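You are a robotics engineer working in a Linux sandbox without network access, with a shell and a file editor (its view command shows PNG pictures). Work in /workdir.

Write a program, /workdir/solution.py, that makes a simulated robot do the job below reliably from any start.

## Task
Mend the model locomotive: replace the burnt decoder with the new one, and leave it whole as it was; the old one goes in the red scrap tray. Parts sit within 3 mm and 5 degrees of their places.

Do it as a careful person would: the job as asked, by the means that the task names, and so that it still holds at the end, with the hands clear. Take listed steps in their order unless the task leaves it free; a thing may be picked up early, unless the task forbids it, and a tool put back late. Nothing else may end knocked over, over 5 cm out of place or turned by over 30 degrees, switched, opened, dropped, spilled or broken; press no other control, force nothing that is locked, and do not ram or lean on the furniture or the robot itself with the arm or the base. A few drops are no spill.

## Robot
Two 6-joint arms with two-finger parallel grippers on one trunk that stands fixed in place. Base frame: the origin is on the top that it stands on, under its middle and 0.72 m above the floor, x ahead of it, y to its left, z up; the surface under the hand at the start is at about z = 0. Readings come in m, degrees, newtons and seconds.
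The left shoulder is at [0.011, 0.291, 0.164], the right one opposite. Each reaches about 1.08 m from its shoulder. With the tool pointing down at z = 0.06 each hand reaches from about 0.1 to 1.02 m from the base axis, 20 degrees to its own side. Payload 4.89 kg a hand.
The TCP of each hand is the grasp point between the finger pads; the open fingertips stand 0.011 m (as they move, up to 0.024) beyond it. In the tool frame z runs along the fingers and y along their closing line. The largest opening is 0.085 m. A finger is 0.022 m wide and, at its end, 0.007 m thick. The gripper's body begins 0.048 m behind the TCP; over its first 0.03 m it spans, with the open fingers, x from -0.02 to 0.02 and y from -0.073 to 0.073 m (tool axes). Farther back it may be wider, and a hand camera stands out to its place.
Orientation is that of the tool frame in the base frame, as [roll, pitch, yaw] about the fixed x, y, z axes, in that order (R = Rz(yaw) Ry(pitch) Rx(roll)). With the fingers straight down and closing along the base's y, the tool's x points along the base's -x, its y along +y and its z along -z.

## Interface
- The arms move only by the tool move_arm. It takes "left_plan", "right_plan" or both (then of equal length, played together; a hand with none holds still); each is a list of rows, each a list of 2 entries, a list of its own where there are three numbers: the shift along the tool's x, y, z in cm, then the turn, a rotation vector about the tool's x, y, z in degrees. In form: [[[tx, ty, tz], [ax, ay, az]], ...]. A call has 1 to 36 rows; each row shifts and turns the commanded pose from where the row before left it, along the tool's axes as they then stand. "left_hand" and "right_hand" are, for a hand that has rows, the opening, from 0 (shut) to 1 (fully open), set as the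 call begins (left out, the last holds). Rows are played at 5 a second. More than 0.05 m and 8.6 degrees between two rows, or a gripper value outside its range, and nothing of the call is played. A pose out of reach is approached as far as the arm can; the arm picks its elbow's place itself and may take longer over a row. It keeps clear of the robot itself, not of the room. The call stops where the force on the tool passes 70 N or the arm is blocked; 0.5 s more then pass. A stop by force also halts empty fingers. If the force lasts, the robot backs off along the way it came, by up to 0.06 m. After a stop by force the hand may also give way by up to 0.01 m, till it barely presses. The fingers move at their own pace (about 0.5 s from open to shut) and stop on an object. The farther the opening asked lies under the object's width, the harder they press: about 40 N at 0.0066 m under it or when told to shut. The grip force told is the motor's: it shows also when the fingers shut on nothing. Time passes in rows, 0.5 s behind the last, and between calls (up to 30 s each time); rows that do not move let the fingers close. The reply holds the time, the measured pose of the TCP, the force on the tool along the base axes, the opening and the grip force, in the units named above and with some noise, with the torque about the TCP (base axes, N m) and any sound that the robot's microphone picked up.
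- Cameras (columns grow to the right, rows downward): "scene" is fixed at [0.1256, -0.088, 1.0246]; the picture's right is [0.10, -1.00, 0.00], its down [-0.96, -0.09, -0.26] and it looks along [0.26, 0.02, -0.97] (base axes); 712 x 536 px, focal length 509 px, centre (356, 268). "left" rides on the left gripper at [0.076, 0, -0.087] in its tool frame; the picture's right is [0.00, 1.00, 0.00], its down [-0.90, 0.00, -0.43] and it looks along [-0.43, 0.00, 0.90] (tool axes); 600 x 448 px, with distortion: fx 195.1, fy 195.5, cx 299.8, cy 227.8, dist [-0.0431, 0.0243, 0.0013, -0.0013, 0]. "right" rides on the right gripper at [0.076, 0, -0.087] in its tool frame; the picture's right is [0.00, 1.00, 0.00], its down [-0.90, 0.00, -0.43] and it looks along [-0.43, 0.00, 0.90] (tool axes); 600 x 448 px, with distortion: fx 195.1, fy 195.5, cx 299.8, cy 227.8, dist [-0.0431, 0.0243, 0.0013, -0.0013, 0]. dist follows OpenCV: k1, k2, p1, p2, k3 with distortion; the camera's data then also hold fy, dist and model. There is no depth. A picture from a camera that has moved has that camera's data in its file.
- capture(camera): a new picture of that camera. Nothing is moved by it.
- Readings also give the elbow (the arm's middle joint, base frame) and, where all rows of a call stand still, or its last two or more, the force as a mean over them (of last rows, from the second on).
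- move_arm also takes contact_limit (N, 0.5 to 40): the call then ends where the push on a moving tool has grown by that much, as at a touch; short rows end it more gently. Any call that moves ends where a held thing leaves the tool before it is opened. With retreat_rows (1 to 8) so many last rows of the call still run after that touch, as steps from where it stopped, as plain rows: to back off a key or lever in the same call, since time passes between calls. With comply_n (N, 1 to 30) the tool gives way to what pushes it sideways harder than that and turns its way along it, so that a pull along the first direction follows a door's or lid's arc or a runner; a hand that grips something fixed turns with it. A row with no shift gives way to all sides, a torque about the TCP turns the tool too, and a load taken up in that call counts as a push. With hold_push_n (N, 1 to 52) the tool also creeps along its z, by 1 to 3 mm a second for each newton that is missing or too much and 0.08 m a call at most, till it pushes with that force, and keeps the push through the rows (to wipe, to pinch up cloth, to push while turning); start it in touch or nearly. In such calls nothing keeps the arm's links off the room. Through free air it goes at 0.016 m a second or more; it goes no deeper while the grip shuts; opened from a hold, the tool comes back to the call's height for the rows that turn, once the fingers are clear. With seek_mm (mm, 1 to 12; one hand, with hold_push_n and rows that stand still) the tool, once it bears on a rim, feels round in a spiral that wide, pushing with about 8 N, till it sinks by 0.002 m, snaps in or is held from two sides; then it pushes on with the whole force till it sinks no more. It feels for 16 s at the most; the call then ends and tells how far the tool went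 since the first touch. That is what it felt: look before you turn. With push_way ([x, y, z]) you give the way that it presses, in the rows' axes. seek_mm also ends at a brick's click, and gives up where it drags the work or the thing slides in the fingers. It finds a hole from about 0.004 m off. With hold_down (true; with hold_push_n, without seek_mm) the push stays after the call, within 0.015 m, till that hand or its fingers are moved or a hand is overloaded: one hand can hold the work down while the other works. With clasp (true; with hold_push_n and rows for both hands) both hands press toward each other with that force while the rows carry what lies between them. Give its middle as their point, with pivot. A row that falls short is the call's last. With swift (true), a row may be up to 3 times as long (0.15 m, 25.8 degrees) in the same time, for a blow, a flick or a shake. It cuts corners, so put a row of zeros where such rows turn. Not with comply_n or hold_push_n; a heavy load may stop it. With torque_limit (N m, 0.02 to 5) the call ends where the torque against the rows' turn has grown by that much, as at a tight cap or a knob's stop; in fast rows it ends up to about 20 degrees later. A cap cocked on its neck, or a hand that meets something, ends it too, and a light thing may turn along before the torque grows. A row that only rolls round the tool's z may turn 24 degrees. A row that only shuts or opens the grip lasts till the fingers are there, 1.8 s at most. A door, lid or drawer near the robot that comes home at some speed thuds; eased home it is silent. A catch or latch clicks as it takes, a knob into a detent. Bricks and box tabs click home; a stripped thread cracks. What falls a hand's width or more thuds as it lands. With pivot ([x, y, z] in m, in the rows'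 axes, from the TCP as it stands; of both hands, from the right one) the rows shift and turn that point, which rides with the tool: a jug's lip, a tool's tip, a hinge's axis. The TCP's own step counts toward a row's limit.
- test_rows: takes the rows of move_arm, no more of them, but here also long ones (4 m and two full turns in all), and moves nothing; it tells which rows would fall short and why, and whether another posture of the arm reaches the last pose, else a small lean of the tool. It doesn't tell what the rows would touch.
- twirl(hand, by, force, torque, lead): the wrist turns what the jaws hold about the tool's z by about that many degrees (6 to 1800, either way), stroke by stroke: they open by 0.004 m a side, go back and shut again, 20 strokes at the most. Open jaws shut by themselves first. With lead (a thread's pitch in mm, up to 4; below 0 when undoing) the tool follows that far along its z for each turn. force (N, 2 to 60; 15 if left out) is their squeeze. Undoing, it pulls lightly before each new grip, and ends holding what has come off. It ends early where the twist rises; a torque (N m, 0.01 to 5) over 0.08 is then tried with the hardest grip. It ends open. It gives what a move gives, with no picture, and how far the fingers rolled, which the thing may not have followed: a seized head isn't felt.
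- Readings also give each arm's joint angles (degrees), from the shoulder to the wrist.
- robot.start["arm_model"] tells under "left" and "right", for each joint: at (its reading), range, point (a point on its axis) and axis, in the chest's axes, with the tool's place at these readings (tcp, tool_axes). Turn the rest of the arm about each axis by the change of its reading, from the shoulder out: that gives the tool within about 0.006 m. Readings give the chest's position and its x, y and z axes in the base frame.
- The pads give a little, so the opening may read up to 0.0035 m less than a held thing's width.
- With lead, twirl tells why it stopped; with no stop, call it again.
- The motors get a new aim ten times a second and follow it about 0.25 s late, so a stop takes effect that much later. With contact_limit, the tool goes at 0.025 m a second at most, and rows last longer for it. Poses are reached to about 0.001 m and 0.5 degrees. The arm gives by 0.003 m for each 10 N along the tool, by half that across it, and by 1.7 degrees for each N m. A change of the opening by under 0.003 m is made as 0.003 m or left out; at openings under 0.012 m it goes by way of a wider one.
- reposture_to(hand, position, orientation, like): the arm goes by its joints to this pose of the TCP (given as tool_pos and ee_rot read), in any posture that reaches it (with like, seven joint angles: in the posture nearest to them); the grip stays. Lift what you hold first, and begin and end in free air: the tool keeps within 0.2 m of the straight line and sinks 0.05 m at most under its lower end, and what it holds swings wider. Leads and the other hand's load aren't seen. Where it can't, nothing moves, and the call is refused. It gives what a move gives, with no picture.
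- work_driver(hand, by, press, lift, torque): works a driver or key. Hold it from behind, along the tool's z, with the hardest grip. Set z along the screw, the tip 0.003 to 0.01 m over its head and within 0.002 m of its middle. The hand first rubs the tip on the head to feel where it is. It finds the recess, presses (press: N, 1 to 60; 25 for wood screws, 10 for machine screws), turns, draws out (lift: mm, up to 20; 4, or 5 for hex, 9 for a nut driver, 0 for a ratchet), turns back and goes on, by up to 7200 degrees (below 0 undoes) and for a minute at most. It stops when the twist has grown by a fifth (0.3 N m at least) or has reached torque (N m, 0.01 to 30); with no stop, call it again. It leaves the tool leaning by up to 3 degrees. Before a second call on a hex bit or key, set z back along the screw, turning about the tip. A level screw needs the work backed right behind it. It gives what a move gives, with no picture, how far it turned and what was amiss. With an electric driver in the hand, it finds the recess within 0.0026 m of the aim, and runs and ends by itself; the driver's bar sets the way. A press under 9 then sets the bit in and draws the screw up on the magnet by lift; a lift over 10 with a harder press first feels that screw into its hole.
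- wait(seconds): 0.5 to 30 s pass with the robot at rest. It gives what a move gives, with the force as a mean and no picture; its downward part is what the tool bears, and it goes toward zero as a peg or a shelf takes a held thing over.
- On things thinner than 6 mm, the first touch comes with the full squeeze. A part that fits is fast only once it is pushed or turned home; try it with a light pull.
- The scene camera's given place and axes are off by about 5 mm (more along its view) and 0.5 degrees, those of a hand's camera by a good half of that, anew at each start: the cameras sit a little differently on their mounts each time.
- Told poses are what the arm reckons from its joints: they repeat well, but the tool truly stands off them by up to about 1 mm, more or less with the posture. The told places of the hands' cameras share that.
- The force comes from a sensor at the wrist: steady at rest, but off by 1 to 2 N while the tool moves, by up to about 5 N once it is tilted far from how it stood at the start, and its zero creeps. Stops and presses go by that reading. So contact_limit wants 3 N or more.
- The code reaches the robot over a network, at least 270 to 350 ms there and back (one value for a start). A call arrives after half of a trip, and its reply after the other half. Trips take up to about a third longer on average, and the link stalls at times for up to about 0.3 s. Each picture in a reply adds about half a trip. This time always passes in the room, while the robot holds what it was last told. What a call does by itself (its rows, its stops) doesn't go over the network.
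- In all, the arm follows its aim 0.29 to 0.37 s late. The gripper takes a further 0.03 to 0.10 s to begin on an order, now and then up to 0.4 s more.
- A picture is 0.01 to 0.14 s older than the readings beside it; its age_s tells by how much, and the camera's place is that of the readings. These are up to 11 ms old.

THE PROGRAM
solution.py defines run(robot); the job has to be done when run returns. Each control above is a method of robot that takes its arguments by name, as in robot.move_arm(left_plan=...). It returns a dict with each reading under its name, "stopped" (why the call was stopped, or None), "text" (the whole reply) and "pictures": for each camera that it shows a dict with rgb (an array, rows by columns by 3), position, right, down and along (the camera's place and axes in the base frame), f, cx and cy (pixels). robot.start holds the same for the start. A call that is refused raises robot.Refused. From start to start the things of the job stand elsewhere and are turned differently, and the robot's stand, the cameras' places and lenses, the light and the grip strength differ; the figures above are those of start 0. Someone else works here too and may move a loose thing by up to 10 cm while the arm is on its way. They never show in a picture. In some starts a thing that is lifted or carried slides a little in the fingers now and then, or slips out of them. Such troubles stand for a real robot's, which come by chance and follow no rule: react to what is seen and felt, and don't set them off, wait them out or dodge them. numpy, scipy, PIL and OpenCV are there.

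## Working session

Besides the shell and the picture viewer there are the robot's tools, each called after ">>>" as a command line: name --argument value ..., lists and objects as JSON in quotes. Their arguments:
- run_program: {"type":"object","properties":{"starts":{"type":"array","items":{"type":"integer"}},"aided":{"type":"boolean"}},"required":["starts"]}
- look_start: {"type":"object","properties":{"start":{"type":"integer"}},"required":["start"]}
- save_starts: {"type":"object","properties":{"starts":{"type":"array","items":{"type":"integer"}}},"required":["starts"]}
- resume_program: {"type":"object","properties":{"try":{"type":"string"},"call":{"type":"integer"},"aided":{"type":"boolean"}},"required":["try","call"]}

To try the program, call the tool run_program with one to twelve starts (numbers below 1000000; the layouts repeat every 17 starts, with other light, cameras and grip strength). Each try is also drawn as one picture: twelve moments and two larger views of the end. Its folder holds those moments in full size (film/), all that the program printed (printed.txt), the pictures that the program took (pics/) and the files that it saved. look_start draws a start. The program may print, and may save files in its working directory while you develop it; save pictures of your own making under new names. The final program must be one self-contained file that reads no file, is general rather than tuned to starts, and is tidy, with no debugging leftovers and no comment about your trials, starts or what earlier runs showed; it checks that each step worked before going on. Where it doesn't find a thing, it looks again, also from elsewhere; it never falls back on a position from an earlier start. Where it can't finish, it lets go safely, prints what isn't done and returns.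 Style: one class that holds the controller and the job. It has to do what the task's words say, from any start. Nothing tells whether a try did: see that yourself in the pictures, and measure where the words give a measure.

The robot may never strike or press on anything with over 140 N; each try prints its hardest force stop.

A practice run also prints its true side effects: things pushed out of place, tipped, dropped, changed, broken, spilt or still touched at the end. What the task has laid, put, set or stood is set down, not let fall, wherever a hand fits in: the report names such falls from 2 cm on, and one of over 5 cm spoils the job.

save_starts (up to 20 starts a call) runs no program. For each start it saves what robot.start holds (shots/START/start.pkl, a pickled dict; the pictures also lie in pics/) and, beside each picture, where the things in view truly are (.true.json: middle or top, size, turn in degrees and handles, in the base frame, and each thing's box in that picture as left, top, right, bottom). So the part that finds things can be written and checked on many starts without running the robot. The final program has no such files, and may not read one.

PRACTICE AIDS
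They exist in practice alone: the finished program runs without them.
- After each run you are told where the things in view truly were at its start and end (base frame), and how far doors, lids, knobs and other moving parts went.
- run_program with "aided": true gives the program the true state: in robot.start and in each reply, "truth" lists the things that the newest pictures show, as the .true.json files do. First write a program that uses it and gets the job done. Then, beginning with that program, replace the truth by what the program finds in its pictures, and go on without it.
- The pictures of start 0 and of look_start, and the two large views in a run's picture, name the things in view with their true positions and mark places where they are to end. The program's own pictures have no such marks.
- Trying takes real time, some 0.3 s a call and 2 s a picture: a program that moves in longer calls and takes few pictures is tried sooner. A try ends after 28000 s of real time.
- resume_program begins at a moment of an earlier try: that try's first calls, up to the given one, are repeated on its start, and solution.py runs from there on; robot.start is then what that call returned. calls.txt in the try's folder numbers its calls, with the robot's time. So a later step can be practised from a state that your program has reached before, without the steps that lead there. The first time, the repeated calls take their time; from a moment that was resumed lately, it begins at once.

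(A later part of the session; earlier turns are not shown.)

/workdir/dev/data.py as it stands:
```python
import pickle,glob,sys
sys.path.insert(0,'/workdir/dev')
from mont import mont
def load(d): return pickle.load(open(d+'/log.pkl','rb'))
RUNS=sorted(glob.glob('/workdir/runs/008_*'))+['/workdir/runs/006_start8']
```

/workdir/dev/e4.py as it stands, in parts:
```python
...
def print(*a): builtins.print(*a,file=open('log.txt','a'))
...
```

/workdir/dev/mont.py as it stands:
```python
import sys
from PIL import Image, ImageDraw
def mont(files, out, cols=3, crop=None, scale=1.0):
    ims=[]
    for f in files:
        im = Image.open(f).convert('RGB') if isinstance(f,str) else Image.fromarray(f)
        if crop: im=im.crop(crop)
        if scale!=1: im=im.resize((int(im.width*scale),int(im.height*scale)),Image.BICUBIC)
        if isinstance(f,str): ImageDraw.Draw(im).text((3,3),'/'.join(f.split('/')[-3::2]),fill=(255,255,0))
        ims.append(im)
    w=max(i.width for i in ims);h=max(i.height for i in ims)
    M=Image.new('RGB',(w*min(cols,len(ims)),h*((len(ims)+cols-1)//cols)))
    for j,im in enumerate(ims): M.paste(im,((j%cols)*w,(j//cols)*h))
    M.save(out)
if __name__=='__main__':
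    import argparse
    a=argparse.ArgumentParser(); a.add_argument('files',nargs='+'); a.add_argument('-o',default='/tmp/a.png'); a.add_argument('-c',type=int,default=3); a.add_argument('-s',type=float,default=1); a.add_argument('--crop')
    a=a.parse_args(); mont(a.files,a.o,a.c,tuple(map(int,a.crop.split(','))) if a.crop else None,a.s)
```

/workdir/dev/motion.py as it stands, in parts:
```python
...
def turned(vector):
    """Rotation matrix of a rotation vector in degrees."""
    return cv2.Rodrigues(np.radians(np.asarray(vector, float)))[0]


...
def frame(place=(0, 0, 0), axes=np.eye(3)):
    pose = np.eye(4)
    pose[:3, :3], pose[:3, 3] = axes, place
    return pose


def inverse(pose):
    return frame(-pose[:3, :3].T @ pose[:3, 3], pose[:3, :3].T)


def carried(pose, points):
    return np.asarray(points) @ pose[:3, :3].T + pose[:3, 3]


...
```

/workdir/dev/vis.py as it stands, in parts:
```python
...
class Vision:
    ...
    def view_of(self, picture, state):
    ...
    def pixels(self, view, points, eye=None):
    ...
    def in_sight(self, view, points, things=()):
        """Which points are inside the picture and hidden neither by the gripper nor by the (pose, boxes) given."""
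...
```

```bash
cd /workdir; cat > /tmp/v.py <<'E'
import sys; sys.path.insert(0,'/workdir/dev')
from data import *
ims=[]
for r in RUNS[:3]:
    L=load(r)
    ims+=[e['pic']['rgb'] for e in L if e['tag']=='over']
    ims+=[e['pic']['rgb'][44:492,56:656] for e in L if e['tag']=='scene']
mont(ims,'/tmp/a.png',3,None,1)
print([ (e['tag']) for e in L])
print(L[0]['truth'])
E
python3 /tmp/v.py; nproc; free -g
```

```text
['over', 'over', 'scene', 'cal', 'cal', 'cal', 'cal', 'cal', 'hoodhover', 'athood', 'hoodheld', 'hoodheld', 'hoodheld', 'hoodmat', 'hoodmat', 'open', 'open', 'oldhover', 'atold', 'oldheld', 'oldheld', 'tray', 'intray', 'new', 'socket', 'socket']
{'locomotive chassis': {'name': 'locomotive chassis', 'centre': [0.227, -0.057, 0.056], 'size': [0.23, 0.096, 0.111], 'yaw': -91.0, 'tilt': 0, 'foot_top_z': [0.0, 0.111]}, 'engine hood': {'name': 'engine hood', 'centre': [0.226, -0.081, 0.077], 'size': [0.098, 0.04, 0.049], 'yaw': -91.0, 'tilt': 0, 'foot_top_z': [0.052, 0.101]}, 'loco scrap': {'name': 'loco scrap', 'top': [0.279, -0.248, 0.004], 'size': [0.114, 0.084], 'yaw': 4.0}, 'locomotive leaflet': {'name': 'locomotive leaflet', 'centre': [0.468, -0.124, 0.133], 'size': [0.42, 0.193, 0.265], 'yaw': -88.0, 'tilt': 0, 'foot_top_z': [0.0, 0.265]}, 'red scrap tray': {'name': 'red scrap tray', 'centre': [0.279, -0.248, 0.013], 'size': [0.12, 0.09, 0.026], 'yaw': 4.0, 'tilt': 0, 'foot_top_z': [0.0, 0.026]}, 'new decoder': {'name': 'new decoder', 'centre': [0.149, -0.314, 0.015], 'size': [0.03, 0.018, 0.018], 'yaw': -51.0, 'tilt': 0, 'foot_top_z': [0.006, 0.024]}}
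2
               total        used        free      shared  buff/cache   available
Mem:               3           0           3           0           0           3
Swap:              0           0           0
```

View /tmp/a.png

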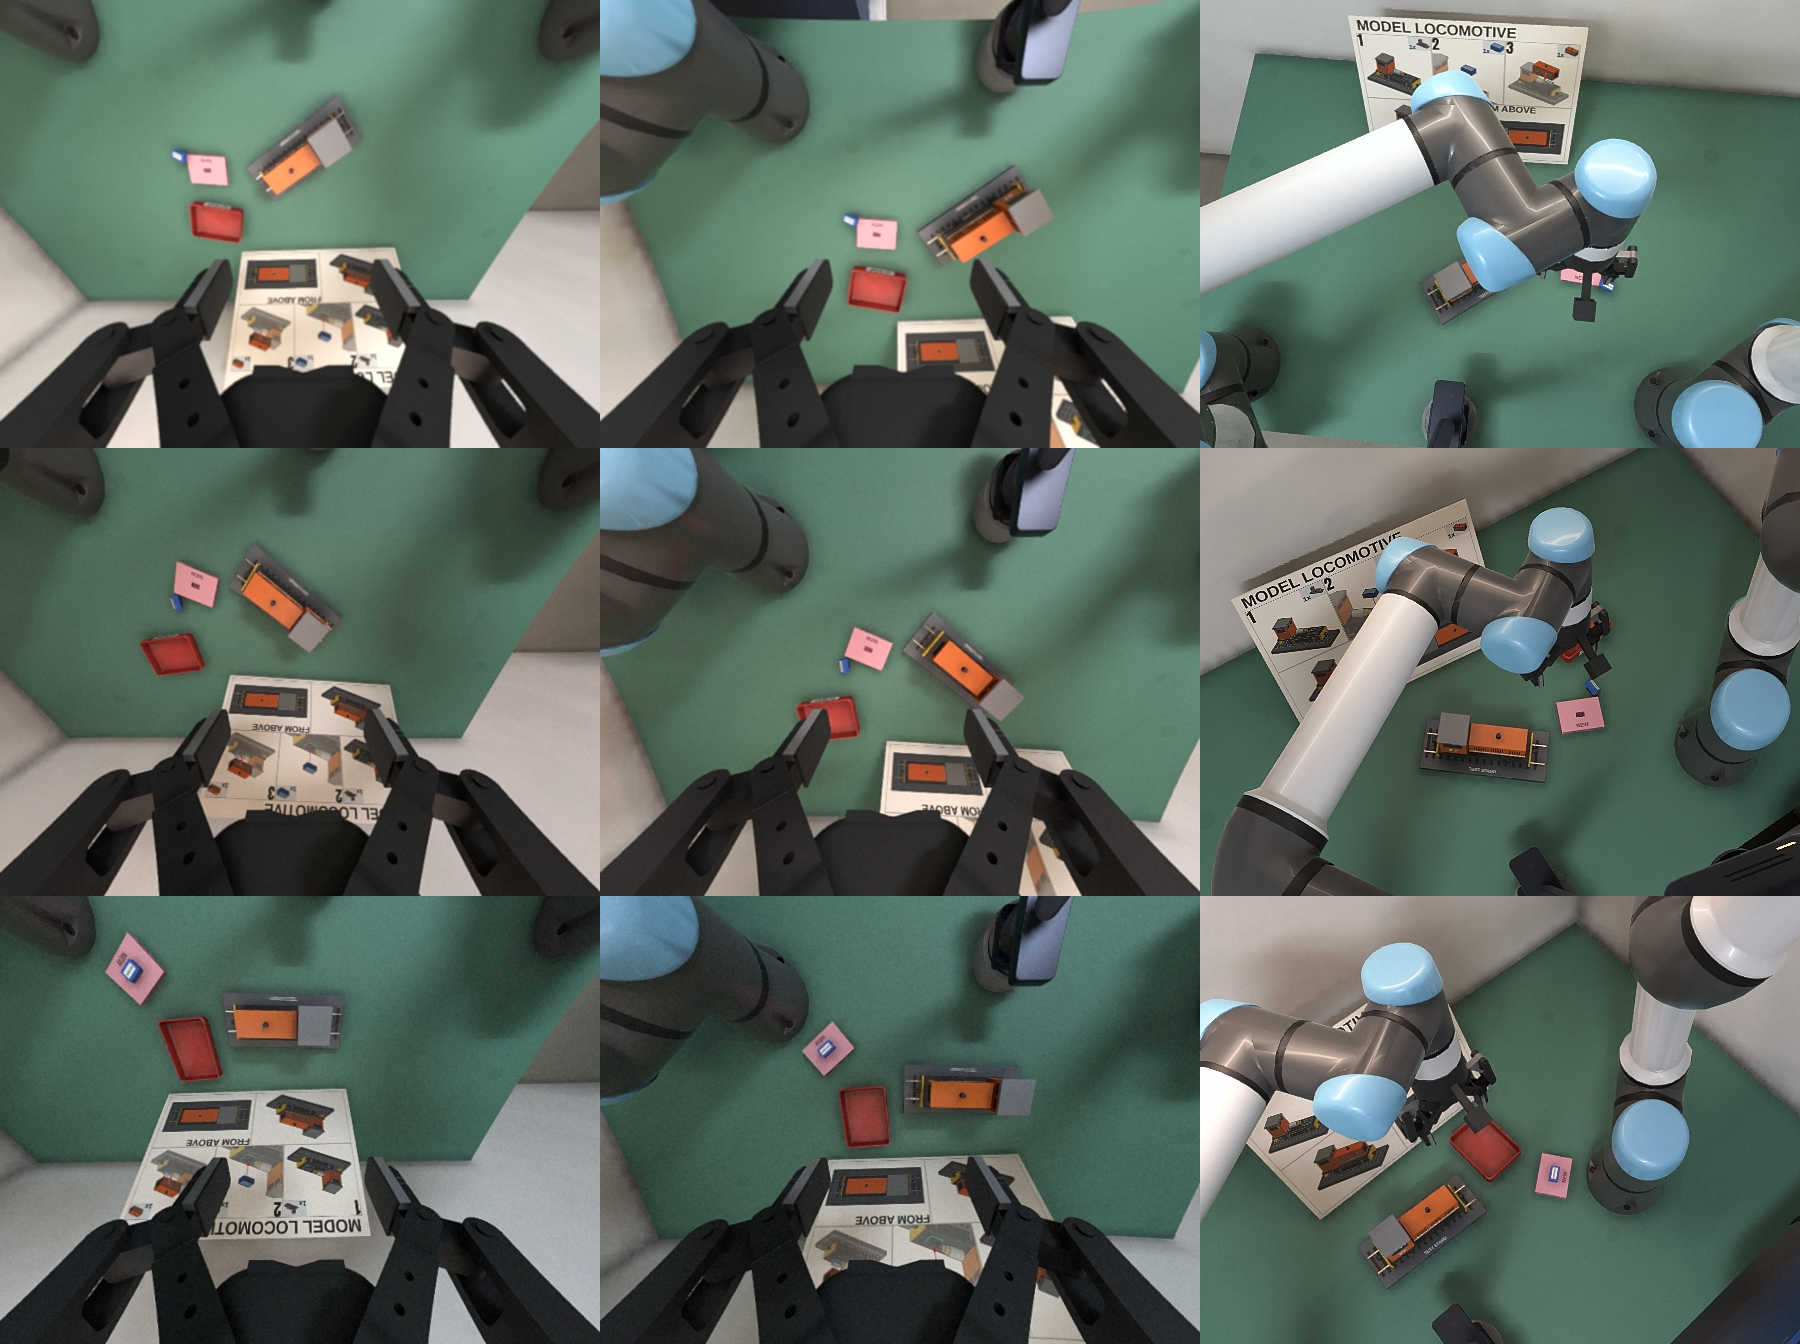

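```bash
cd /workdir; cat > /tmp/v.py <<'E'
import sys; sys.path.insert(0,'/workdir/dev')
from data import *
from vis import *
V=Vision(); MO=pickle.load(open('/workdir/dev/mounts.pkl','rb'))
ims=[]
for r in RUNS:
    L=load(r); V.mount=MO[r][0]
    es=[e for e in L if e['tag']=='new']
    print(r,len(es),L[-1]['truth']['new decoder'])
    row=[]
    for e in es:
        v=V.view_of(e['pic'],e['read']); p=V.pixels(v,np.array(e['truth']['new decoder']['centre'])).round().astype(int)
        im=cv2.getRectSubPix(e['pic']['rgb'],(90,70),tuple(map(float,p))); row.append(im)
    row+=[np.zeros((70,90,3),'u1')]*(5-len(row)); ims+=row
mont(ims,'/tmp/a.png',5,None,3)
E
python3 /tmp/v.py
```

```text
/workdir/runs/008_start0 4 {'name': 'new decoder', 'centre': [0.282, -0.28, 0.011], 'size': [0.03, 0.018, 0.018], 'yaw': 72.0, 'tilt': 23, 'foot_top_z': [-0.004, 0.025]}
/workdir/runs/008_start11 3 {'name': 'new decoder', 'centre': [0.276, -0.291, 0.008], 'size': [0.03, 0.018, 0.018], 'yaw': -176.0, 'tilt': 43, 'foot_top_z': [-0.004, 0.021]}
/workdir/runs/008_start2 1 {'name': 'new decoder', 'centre': [0.149, -0.314, 0.015], 'size': [0.03, 0.018, 0.018], 'yaw': -51.0, 'tilt': 0, 'foot_top_z': [0.006, 0.024]}
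/workdir/runs/008_start3 4 {'name': 'new decoder', 'centre': [0.32, -0.261, 0.011], 'size': [0.03, 0.018, 0.018], 'yaw': 80.0, 'tilt': 34, 'foot_top_z': [-0.005, 0.027]}
/workdir/runs/008_start5 4 {'name': 'new decoder', 'centre': [0.114, -0.274, 0.009], 'size': [0.03, 0.018, 0.018], 'yaw': 64.0, 'tilt': 90, 'foot_top_z': [0.0, 0.018]}
/workdir/runs/008_start7 4 {'name': 'new decoder', 'centre': [0.23, -0.254, 0.015], 'size': [0.03, 0.018, 0.018], 'yaw': -72.0, 'tilt': 0, 'foot_top_z': [0.006, 0.024]}
/workdir/runs/008_start9 4 {'name': 'new decoder', 'centre': [0.294, -0.197, 0.009], 'size': [0.03, 0.018, 0.018], 'yaw': -144.0, 'tilt': 0, 'foot_top_z': [0.0, 0.018]}
/workdir/runs/006_start8 4 {'name': 'new decoder', 'centre': [0.361, -0.189, 0.011], 'size': [0.03, 0.018, 0.018], 'yaw': 115.0, 'tilt': 34, 'foot_top_z': [-0.005, 0.027]}
```

View /tmp/a.png

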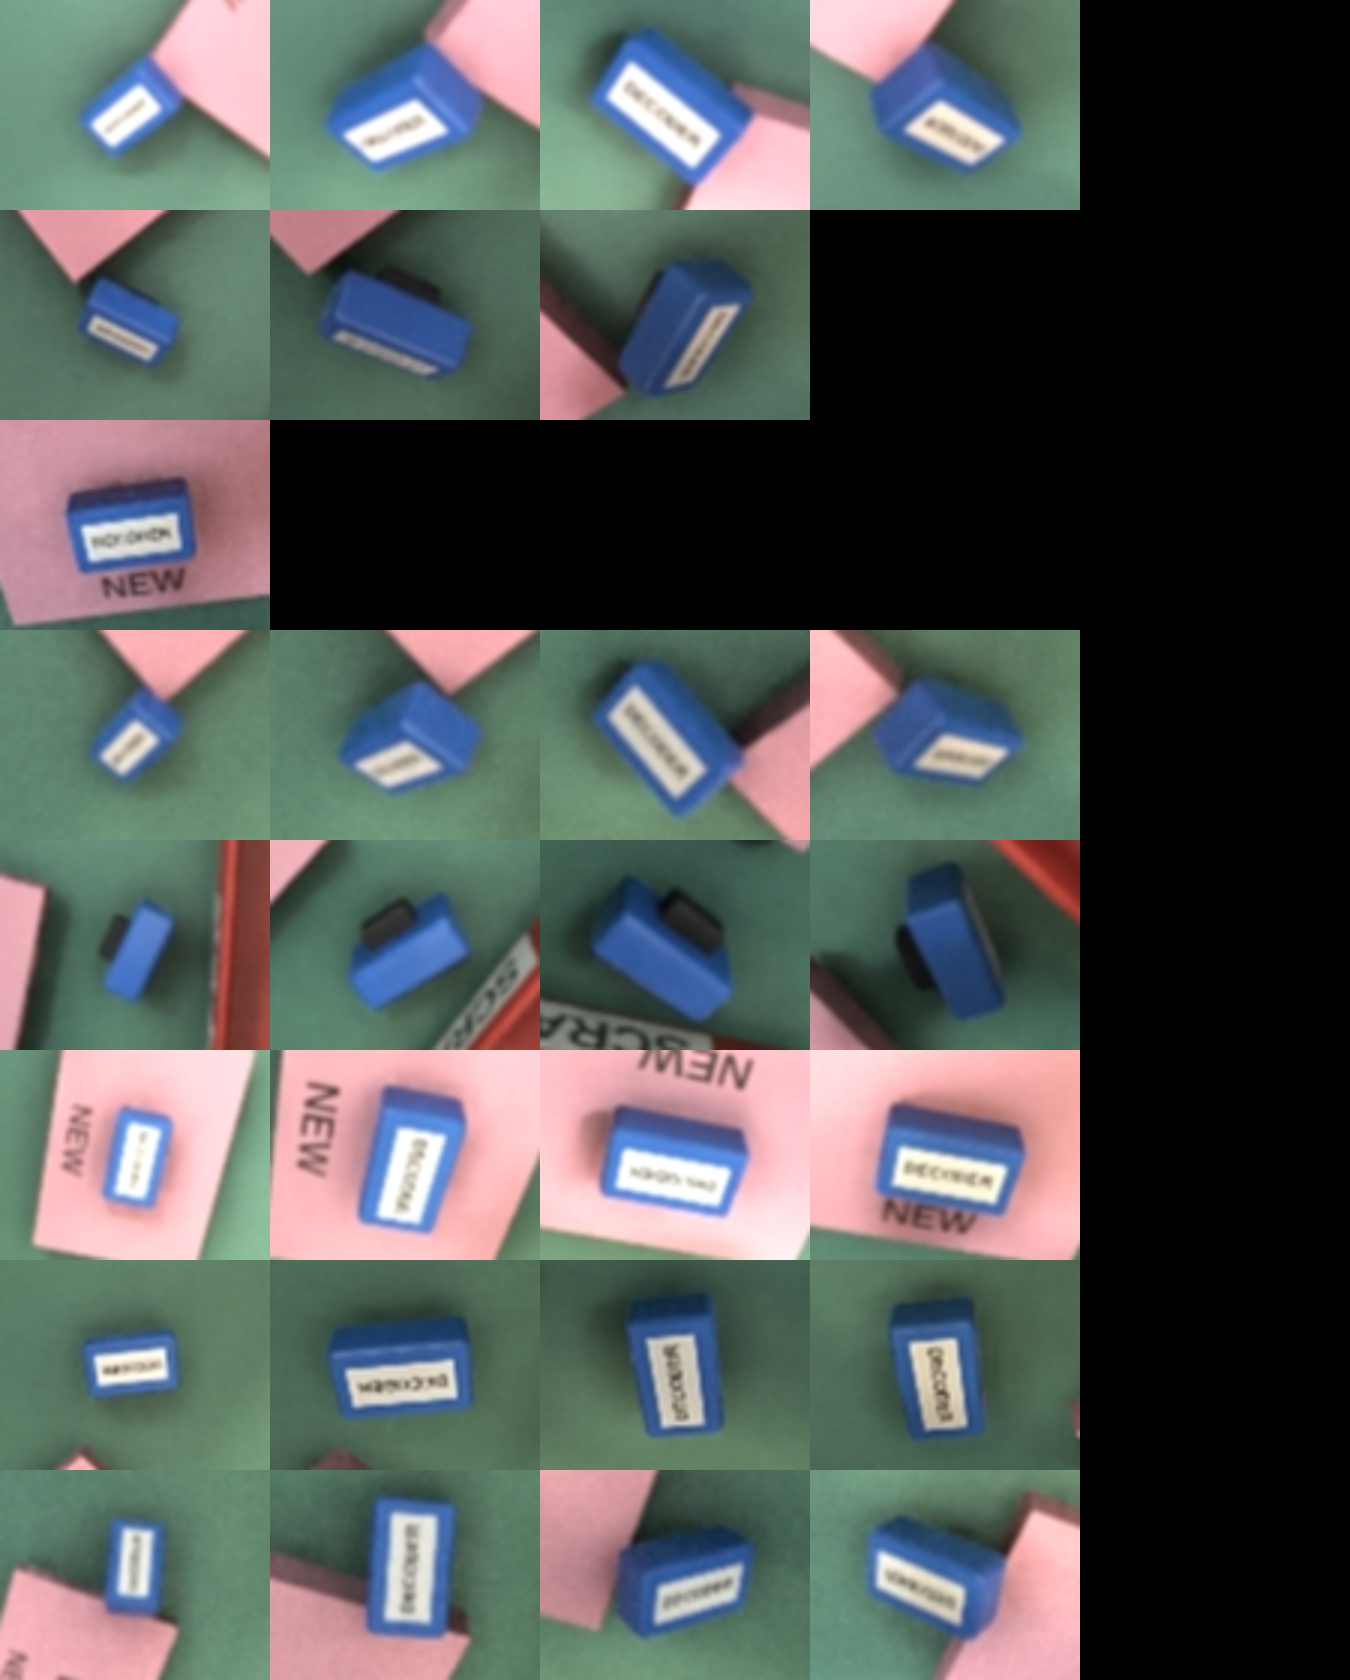

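```bash
cd /workdir; cat > /tmp/v.py <<'E'
import sys; sys.path.insert(0,'/workdir/dev')
from data import *
from vis import *
import matplotlib
E
python3 /tmp/v.py; cat > /tmp/v.py <<'E'
import sys; sys.path.insert(0,'/workdir/dev')
from data import *
from vis import *
V=Vision(); MO=pickle.load(open('/workdir/dev/mounts.pkl','rb'))
def tp(t,z): return frame([t['centre'][0],t['centre'][1],z],turned(Z*t['yaw']))
for r in RUNS:
    L=load(r); V.mount=MO[r][0]; P=MO[r][1][0]
    print(r[-7:])
    for e in L[:2]+[e for e in L if e['tag']=='cal'][:1]:
        v=V.view_of(e['pic'],e['read']); T=e['truth']
        pts=dict(hood=carried(P,(0.045,0.005,0.09)),roof=carried(P,(-0.05,0,0.11)),plate=carried(P,(0.105,0.035,0.01)),tray=carried(tp(T['red scrap tray'],0),(0,0,0.004)),mat=carried(P,(0,-0.1,0)),leaf=carried(tp(T['locomotive leaflet'],0),(0,-0.09,0.012)))
        hsv=cv2.cvtColor(cv2.GaussianBlur(e['pic']['rgb'],(3,3),0),cv2.COLOR_RGB2HSV)
        s=''
        for k,p in pts.items():
            x,y=V.pixels(v,p).round().astype(int)
            if V.in_sight(v,p[None])[0]: s+=f' {k} {hsv[y,x].tolist()}'
        print('  ',s)
E
python3 /tmp/v.py; python3 -c "
import pickle;s=pickle.load(open('/workdir/shots/0/start.pkl','rb'));print(s['arm_model']['left']);print(s['text'])"
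```

```text
_start0
    hood [12, 148, 254] roof [9, 19, 177] plate [11, 39, 131] tray [2, 165, 222] mat [72, 63, 159] leaf [17, 31, 235]
    hood [10, 172, 255] roof [11, 26, 154] plate [14, 28, 118] tray [2, 163, 225] mat [73, 65, 160]
    hood [12, 167, 255] roof [4, 11, 170] plate [13, 27, 130] mat [74, 68, 157]
start11
    hood [9, 183, 227] roof [8, 26, 148] plate [0, 12, 103] tray [2, 177, 171] mat [71, 59, 125] leaf [13, 33, 203]
    hood [10, 187, 246] roof [9, 34, 142] plate [0, 15, 121] tray [2, 160, 194] mat [73, 64, 139]
    hood [10, 190, 220] roof [5, 23, 133] plate [0, 12, 103] tray [2, 179, 174] mat [74, 63, 125] leaf [13, 37, 192]
_start2
    hood [10, 171, 194] roof [109, 17, 120] plate [165, 6, 85] tray [2, 167, 148] mat [75, 67, 84] leaf [36, 8, 166]
    hood [10, 187, 175] roof [107, 21, 109] plate [0, 3, 75] tray [2, 152, 144] mat [77, 76, 64] leaf [30, 8, 151]
    hood [10, 167, 214] roof [114, 10, 132] plate [135, 5, 97] mat [77, 77, 76] leaf [26, 15, 134]
_start3
    hood [11, 172, 253] roof [16, 26, 165] plate [10, 93, 134] tray [3, 173, 197] mat [70, 65, 145] leaf [20, 35, 206]
    roof [14, 40, 145] plate [16, 32, 104] tray [3, 171, 206] mat [67, 64, 148]
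    hood [14, 156, 254] roof [16, 19, 171] plate [14, 36, 134] mat [69, 65, 162] leaf [19, 36, 241]
_start5
    hood [11, 180, 239] roof [70, 5, 147] plate [30, 7, 115] tray [2, 168, 191] mat [75, 74, 149] leaf [28, 18, 200]
    hood [11, 191, 231] roof [75, 4, 143] plate [90, 5, 104] tray [3, 154, 191] mat [74, 73, 147] leaf [33, 13, 173]
    hood [11, 157, 255] roof [30, 5, 151] plate [26, 13, 133] mat [75, 72, 148] leaf [27, 22, 212]
_start7
    hood [14, 154, 255] roof [20, 17, 184] plate [30, 8, 151] tray [3, 170, 231] mat [73, 68, 183] leaf [30, 15, 252]
    hood [12, 191, 255] roof [21, 29, 140] plate [60, 5, 142] mat [74, 71, 173] leaf [23, 34, 217]
    hood [16, 147, 255] roof [27, 11, 203] plate [42, 8, 167] mat [74, 68, 196] leaf [23, 42, 236]
_start9
    hood [10, 178, 235] roof [18, 29, 134] plate [21, 31, 107] tray [3, 171, 191] mat [67, 66, 136] leaf [22, 36, 203]
    hood [10, 207, 214] roof [18, 37, 117] plate [20, 32, 97] tray [3, 166, 193] mat [67, 66, 139]
    hood [11, 178, 244] roof [20, 15, 157] plate [17, 28, 126] mat [68, 67, 141]
_start8
    hood [12, 143, 255] roof [21, 11, 156] plate [19, 25, 144] tray [3, 157, 227] mat [74, 74, 148] leaf [22, 36, 183]
    hood [12, 150, 255] roof [19, 22, 162] plate [18, 23, 134] tray [2, 165, 220] mat [73, 69, 167]
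    hood [13, 142, 254] roof [30, 4, 181] plate [17, 23, 152] mat [74, 70, 167] leaf [25, 20, 231]
{'at': [20.61, 21.43, 0.0, 75.54, 97.02, 90.03, 20.62], 'range': [[-170.0, 170.0], [-95.0, 112.0], [0.0, 0.0], [2.0, 164.0], [-66.0, 273.0], [-170.0, 170.0], [-175.0, 175.0]], 'point': [[0.06, 0.42, 0.0], [0.0114, 0.2908, 0.0], [0.0114, 0.2908, 0.0], [0.2029, 0.3588, 0.3956], [0.5671, 0.2218, 0.3481], [0.5224, 0.103, 0.3481], [0.6161, 0.0678, 0.2482]], 'axis': [[0.0, 0.0, -1.0], [0.352, 0.936, 0.0], [0.0, 0.0, 0.0], [0.352, 0.936, 0.0], [-0.352, -0.936, 0.0], [0.936, -0.352, 0.0009], [-0.001, -0.0002, 1.0]], 'slides': [False, False, False, False, False, False, False], 'tcp': [0.6163, 0.0678, 0.1061], 'tool_axes': [[-1.0, -0.0002, -0.001], [-0.0002, 1.0, 0.0002], [0.001, 0.0002, -1.0]]}
time_s: 0.0
left_tool_pos: [0.6162, 0.0679, 0.2701]
left_ee_rot: [180.0, 0.1, -180.0]
left_ft_force: [0.0, 0.0, 0.0]
left_moment: [0.0, 0.0, 0.0]
left_gripper_width: 0.0851
left_finger_force: 0.1
left_joint angles: [20.6, 21.4, 0.0, 75.5, 97.0, 90.0, 20.6]
left_elbow: [0.2028, 0.359, 0.5599]
right_tool_pos: [0.56, -0.4534, 0.2997]
right_ee_rot: [-180.0, -0.1, -179.8]
right_ft_force: [0.0, 0.0, 0.0]
right_moment: [0.0, 0.0, 0.0]
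right_gripper_width: 0.0851
right_finger_force: 0.1
right_joint angles: [-19.3, -0.8, 0.0, 97.8, 96.9, 90.0, -19.5]
right_elbow: [0.057, -0.4112, 0.5891]
chest position: [0.0002, -0.0, 0.1641]
chest axes: [[1.0, 0.0004, 0.0], [-0.0004, 1.0, 0.0], [0.0, 0.0, 1.0]]Traceback (most recent call last):
  File "/tmp/v.py", line 4, in <module>
    import matplotlib
ModuleNotFoundError: No module named 'matplotlib'
```

```bash
cd /workdir; cat > /tmp/v2.py <<'E'
import sys; sys.path.insert(0,'/workdir/dev')
from data import *
L=load(RUNS[5])
ims=[e['pic']['rgb'][40:360,130:470] for e in L if e['tag'] in('hoodhover','athood','hoodheld','hoodmat','open','oldhover','atold','oldheld','tray','intray','socket')]
mont(ims,'/tmp/b.png',5,None,1.15)
E
python3 /tmp/v2.py
```

```text
(no output)
```

View /tmp/b.png

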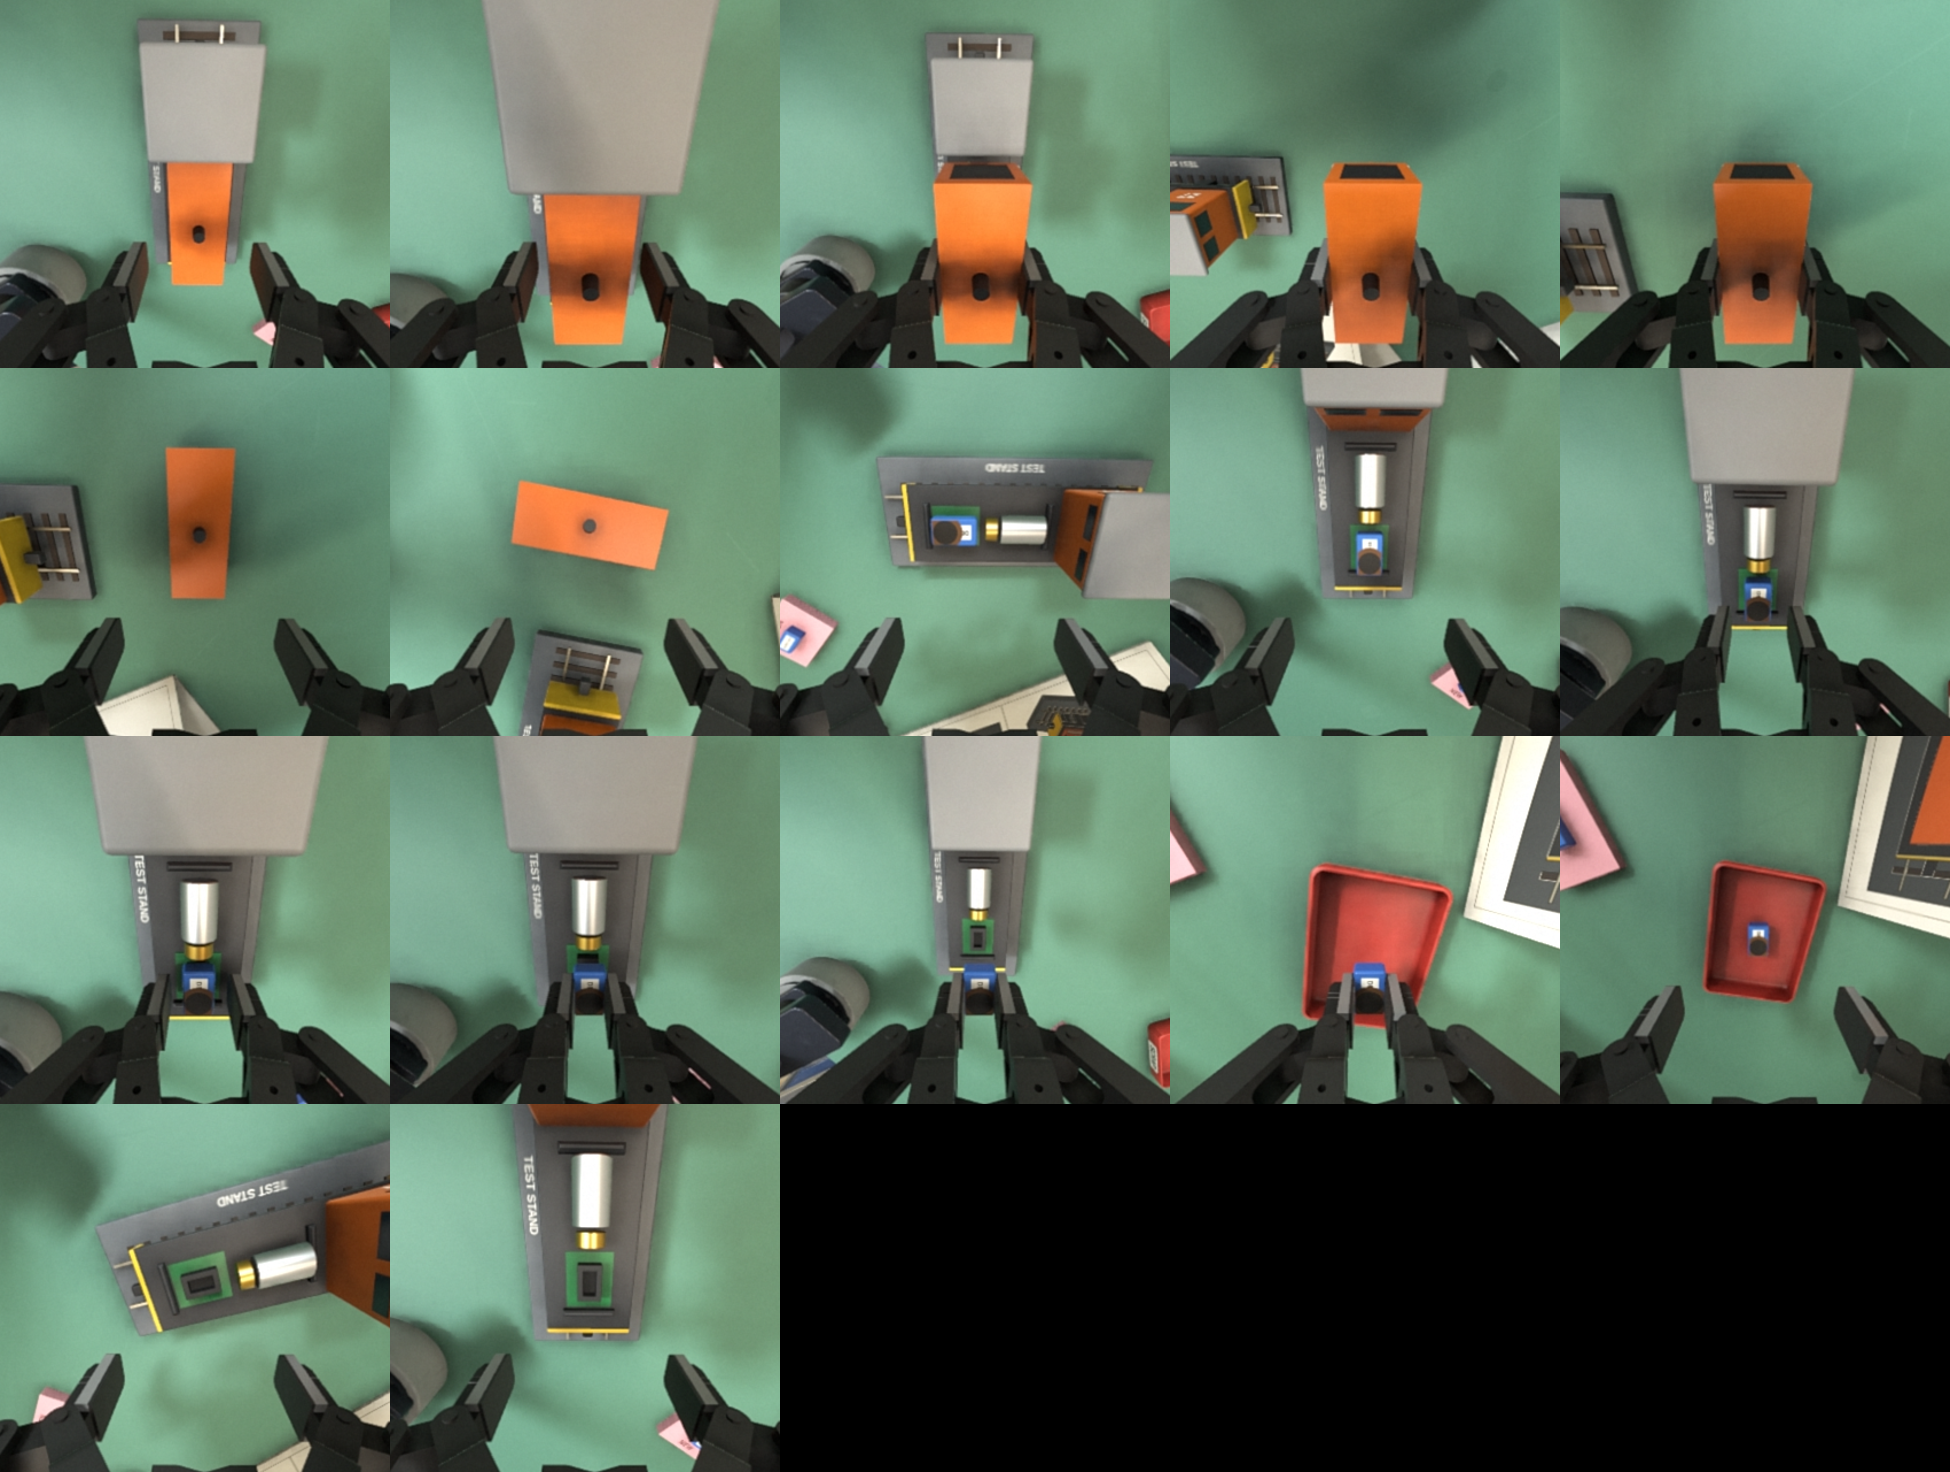

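```bash
cd /workdir; grep -l seek_mm dev/*.py; grep -h -i "seek" runs/*/printed.txt runs/*/calls.txt | head -5; grep -h -i "heard" runs/*/log.txt runs/*/printed.txt | cut -c1-200 | head -8; python3 - <<'E'
import pickle,sys,json,glob
sys.path.insert(0,'/workdir/dev')
from vis import *
from data import *
V=Vision()
for k in range(17):
    s=pickle.load(open(f'/workdir/shots/{k}/start.pkl','rb'))
    v=V.view_of(s['pictures']['left'],s); C=inverse(v.tool)@v.told
    print(k,C[:3,3].round(4),C[:3,2].round(3),v.lens[0].round(1),v.rgb.shape,s['left_tool_pos'],s['left_ee_rot'],s['right_tool_pos'],s['chest position'])
L=load(RUNS[0]); print([list(e['read'].keys()) for e in L if len(e['read'])>20][:1], L[0]['read'].keys())
E
```

```text
    71.1 ['heard: pop']
    127.3 ['heard: pop']
    61.1 ['heard: pop']
    113.8 ['heard: pop']
    60.0 ['heard: pop']
    116.6 ['heard: pop']
    61.8 ['heard: pop']
    118.5 ['heard: pop']
0 [ 0.0762  0.0007 -0.0857] [-0.43  -0.     0.903] [195.1   0.  299.8] (448, 600, 3) [0.6162, 0.0679, 0.2701] [180.0, 0.1, -180.0] [0.56, -0.4534, 0.2997] [0.0002, -0.0, 0.1641]
1 [ 0.0769  0.     -0.0856] [-0.431  0.001  0.902] [195.1   0.  299.8] (448, 600, 3) [0.3835, -0.0575, 0.3541] [179.9, -0.1, -180.0] [0.4768, -0.5138, 0.307] [0.0, 0.0, 0.1639]
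2 [ 0.076   0.0004 -0.0859] [-0.429  0.     0.903] [195.1   0.  299.8] (448, 600, 3) [0.4671, -0.0851, 0.3305] [-180.0, 0.0, -179.9] [0.4792, -0.5126, 0.3094] [0.0002, 0.0002, 0.1641]
3 [ 0.0759  0.0005 -0.0857] [-0.432  0.     0.902] [195.1   0.  299.8] (448, 600, 3) [0.5522, 0.102, 0.3312] [179.9, -0.1, -180.0] [0.4931, -0.3943, 0.3324] [0.0001, -0.0001, 0.164]
4 [ 0.0759  0.0002 -0.0855] [-0.431 -0.001  0.903] [195.1   0.  299.8] (448, 600, 3) [0.5444, 0.136, 0.3312] [180.0, 0.0, -179.9] [0.4684, -0.3822, 0.3666] [-0.0001, 0.0001, 0.1637]
5 [ 0.0773 -0.0002 -0.0858] [-0.432  0.     0.902] [195.1   0.  299.8] (448, 600, 3) [0.3884, -0.0097, 0.2783] [180.0, 0.0, -180.0] [0.3574, -0.4328, 0.3391] [0.0, -0.0, 0.1638]
6 [ 0.0771 -0.0001 -0.0857] [-0.429 -0.002  0.903] [195.1   0.  299.8] (448, 600, 3) [0.387, -0.0338, 0.365] [180.0, 0.1, -179.9] [0.4297, -0.5169, 0.3463] [-0.0001, 0.0001, 0.164]
7 [ 0.0764 -0.0006 -0.086 ] [-0.43   0.001  0.903] [195.1   0.  299.8] (448, 600, 3) [0.5584, 0.0569, 0.3048] [-180.0, 0.0, -179.9] [0.5085, -0.5481, 0.3566] [-0.0002, 0.0002, 0.1641]
8 [ 0.0762  0.0005 -0.086 ] [-0.43   0.     0.903] [195.1   0.  299.8] (448, 600, 3) [0.5577, 0.0603, 0.2828] [-180.0, 0.0, -180.0] [0.5911, -0.4383, 0.3716] [0.0, 0.0001, 0.164]
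9 [ 0.0759  0.0001 -0.0857] [-0.43   0.001  0.903] [195.1   0.  299.8] (448, 600, 3) [0.5452, 0.1299, 0.3295] [-180.0, -0.1, 180.0] [0.6263, -0.352, 0.3392] [0.0, 0.0001, 0.1639]
10 [ 0.0763  0.0005 -0.0857] [-0.432 -0.001  0.902] [195.1   0.  299.8] (448, 600, 3) [0.5586, 0.0473, 0.2706] [-180.0, -0.1, 180.0] [0.4856, -0.3705, 0.36] [-0.0, -0.0001, 0.164]
11 [ 0.0768 -0.0005 -0.0857] [-0.43  -0.002  0.903] [195.1   0.  299.8] (448, 600, 3) [0.5536, -0.0927, 0.2781] [180.0, 0.0, 180.0] [0.3869, -0.5181, 0.2986] [-0.0001, 0.0, 0.1639]
12 [ 0.0758 -0.0004 -0.0857] [-0.43  -0.     0.903] [195.1   0.  299.8] (448, 600, 3) [0.4736, 0.0306, 0.2972] [-180.0, 0.0, -180.0] [0.4083, -0.3846, 0.3533] [-0.0, 0.0001, 0.1638]
13 [ 0.0761  0.0007 -0.0859] [-0.431 -0.001  0.902] [195.1   0.  299.8] (448, 600, 3) [0.5602, -0.0244, 0.3134] [-180.0, 0.0, 180.0] [0.4689, -0.5594, 0.3107] [0.0001, -0.0001, 0.164]
14 [ 0.0762 -0.0006 -0.0858] [-0.43   0.     0.903] [195.1   0.  299.8] (448, 600, 3) [0.5607, 0.0209, 0.3257] [180.0, 0.0, -179.9] [0.5194, -0.5271, 0.3439] [0.0001, -0.0001, 0.164]
15 [ 0.0766  0.0005 -0.0857] [-0.432  0.001  0.902] [195.1   0.  299.8] (448, 600, 3) [0.5603, 0.0277, 0.3201] [180.0, 0.0, -180.0] [0.5609, -0.5334, 0.3412] [-0.0, 0.0, 0.1639]
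16 [ 0.0756  0.0004 -0.0857] [-0.431  0.001  0.902] [195.1   0.  299.8] (448, 600, 3) [0.4731, 0.0424, 0.2978] [180.0, 0.0, 180.0] [0.4575, -0.3249, 0.3523] [0.0, -0.0, 0.1641]
[['stopped', 'time_s', 'left_tool_pos', 'left_ee_rot', 'left_ft_force', 'left_mean force', 'left_moment', 'left_gripper_width', 'left_finger_force', 'left_joint angles', 'left_elbow', 'right_tool_pos', 'right_ee_rot', 'right_ft_force', 'right_mean force', 'right_moment', 'right_gripper_width', 'right_finger_force', 'right_joint angles', 'right_elbow', "left joints allow a turn about the tool's z of", 'chest position', 'chest axes']] dict_keys(['stopped', 'time_s', 'left_tool_pos', 'left_ee_rot', 'left_ft_force', 'left_mean force', 'left_moment', 'left_gripper_width', 'left_finger_force', 'left_joint angles', 'left_elbow', 'right_tool_pos', 'right_ee_rot', 'right_ft_force', 'right_mean force', 'right_moment', 'right_gripper_width', 'right_finger_force', 'right_joint angles', 'right_elbow', "left joints allow a turn about the tool's z of", 'chest position', 'chest axes'])
```

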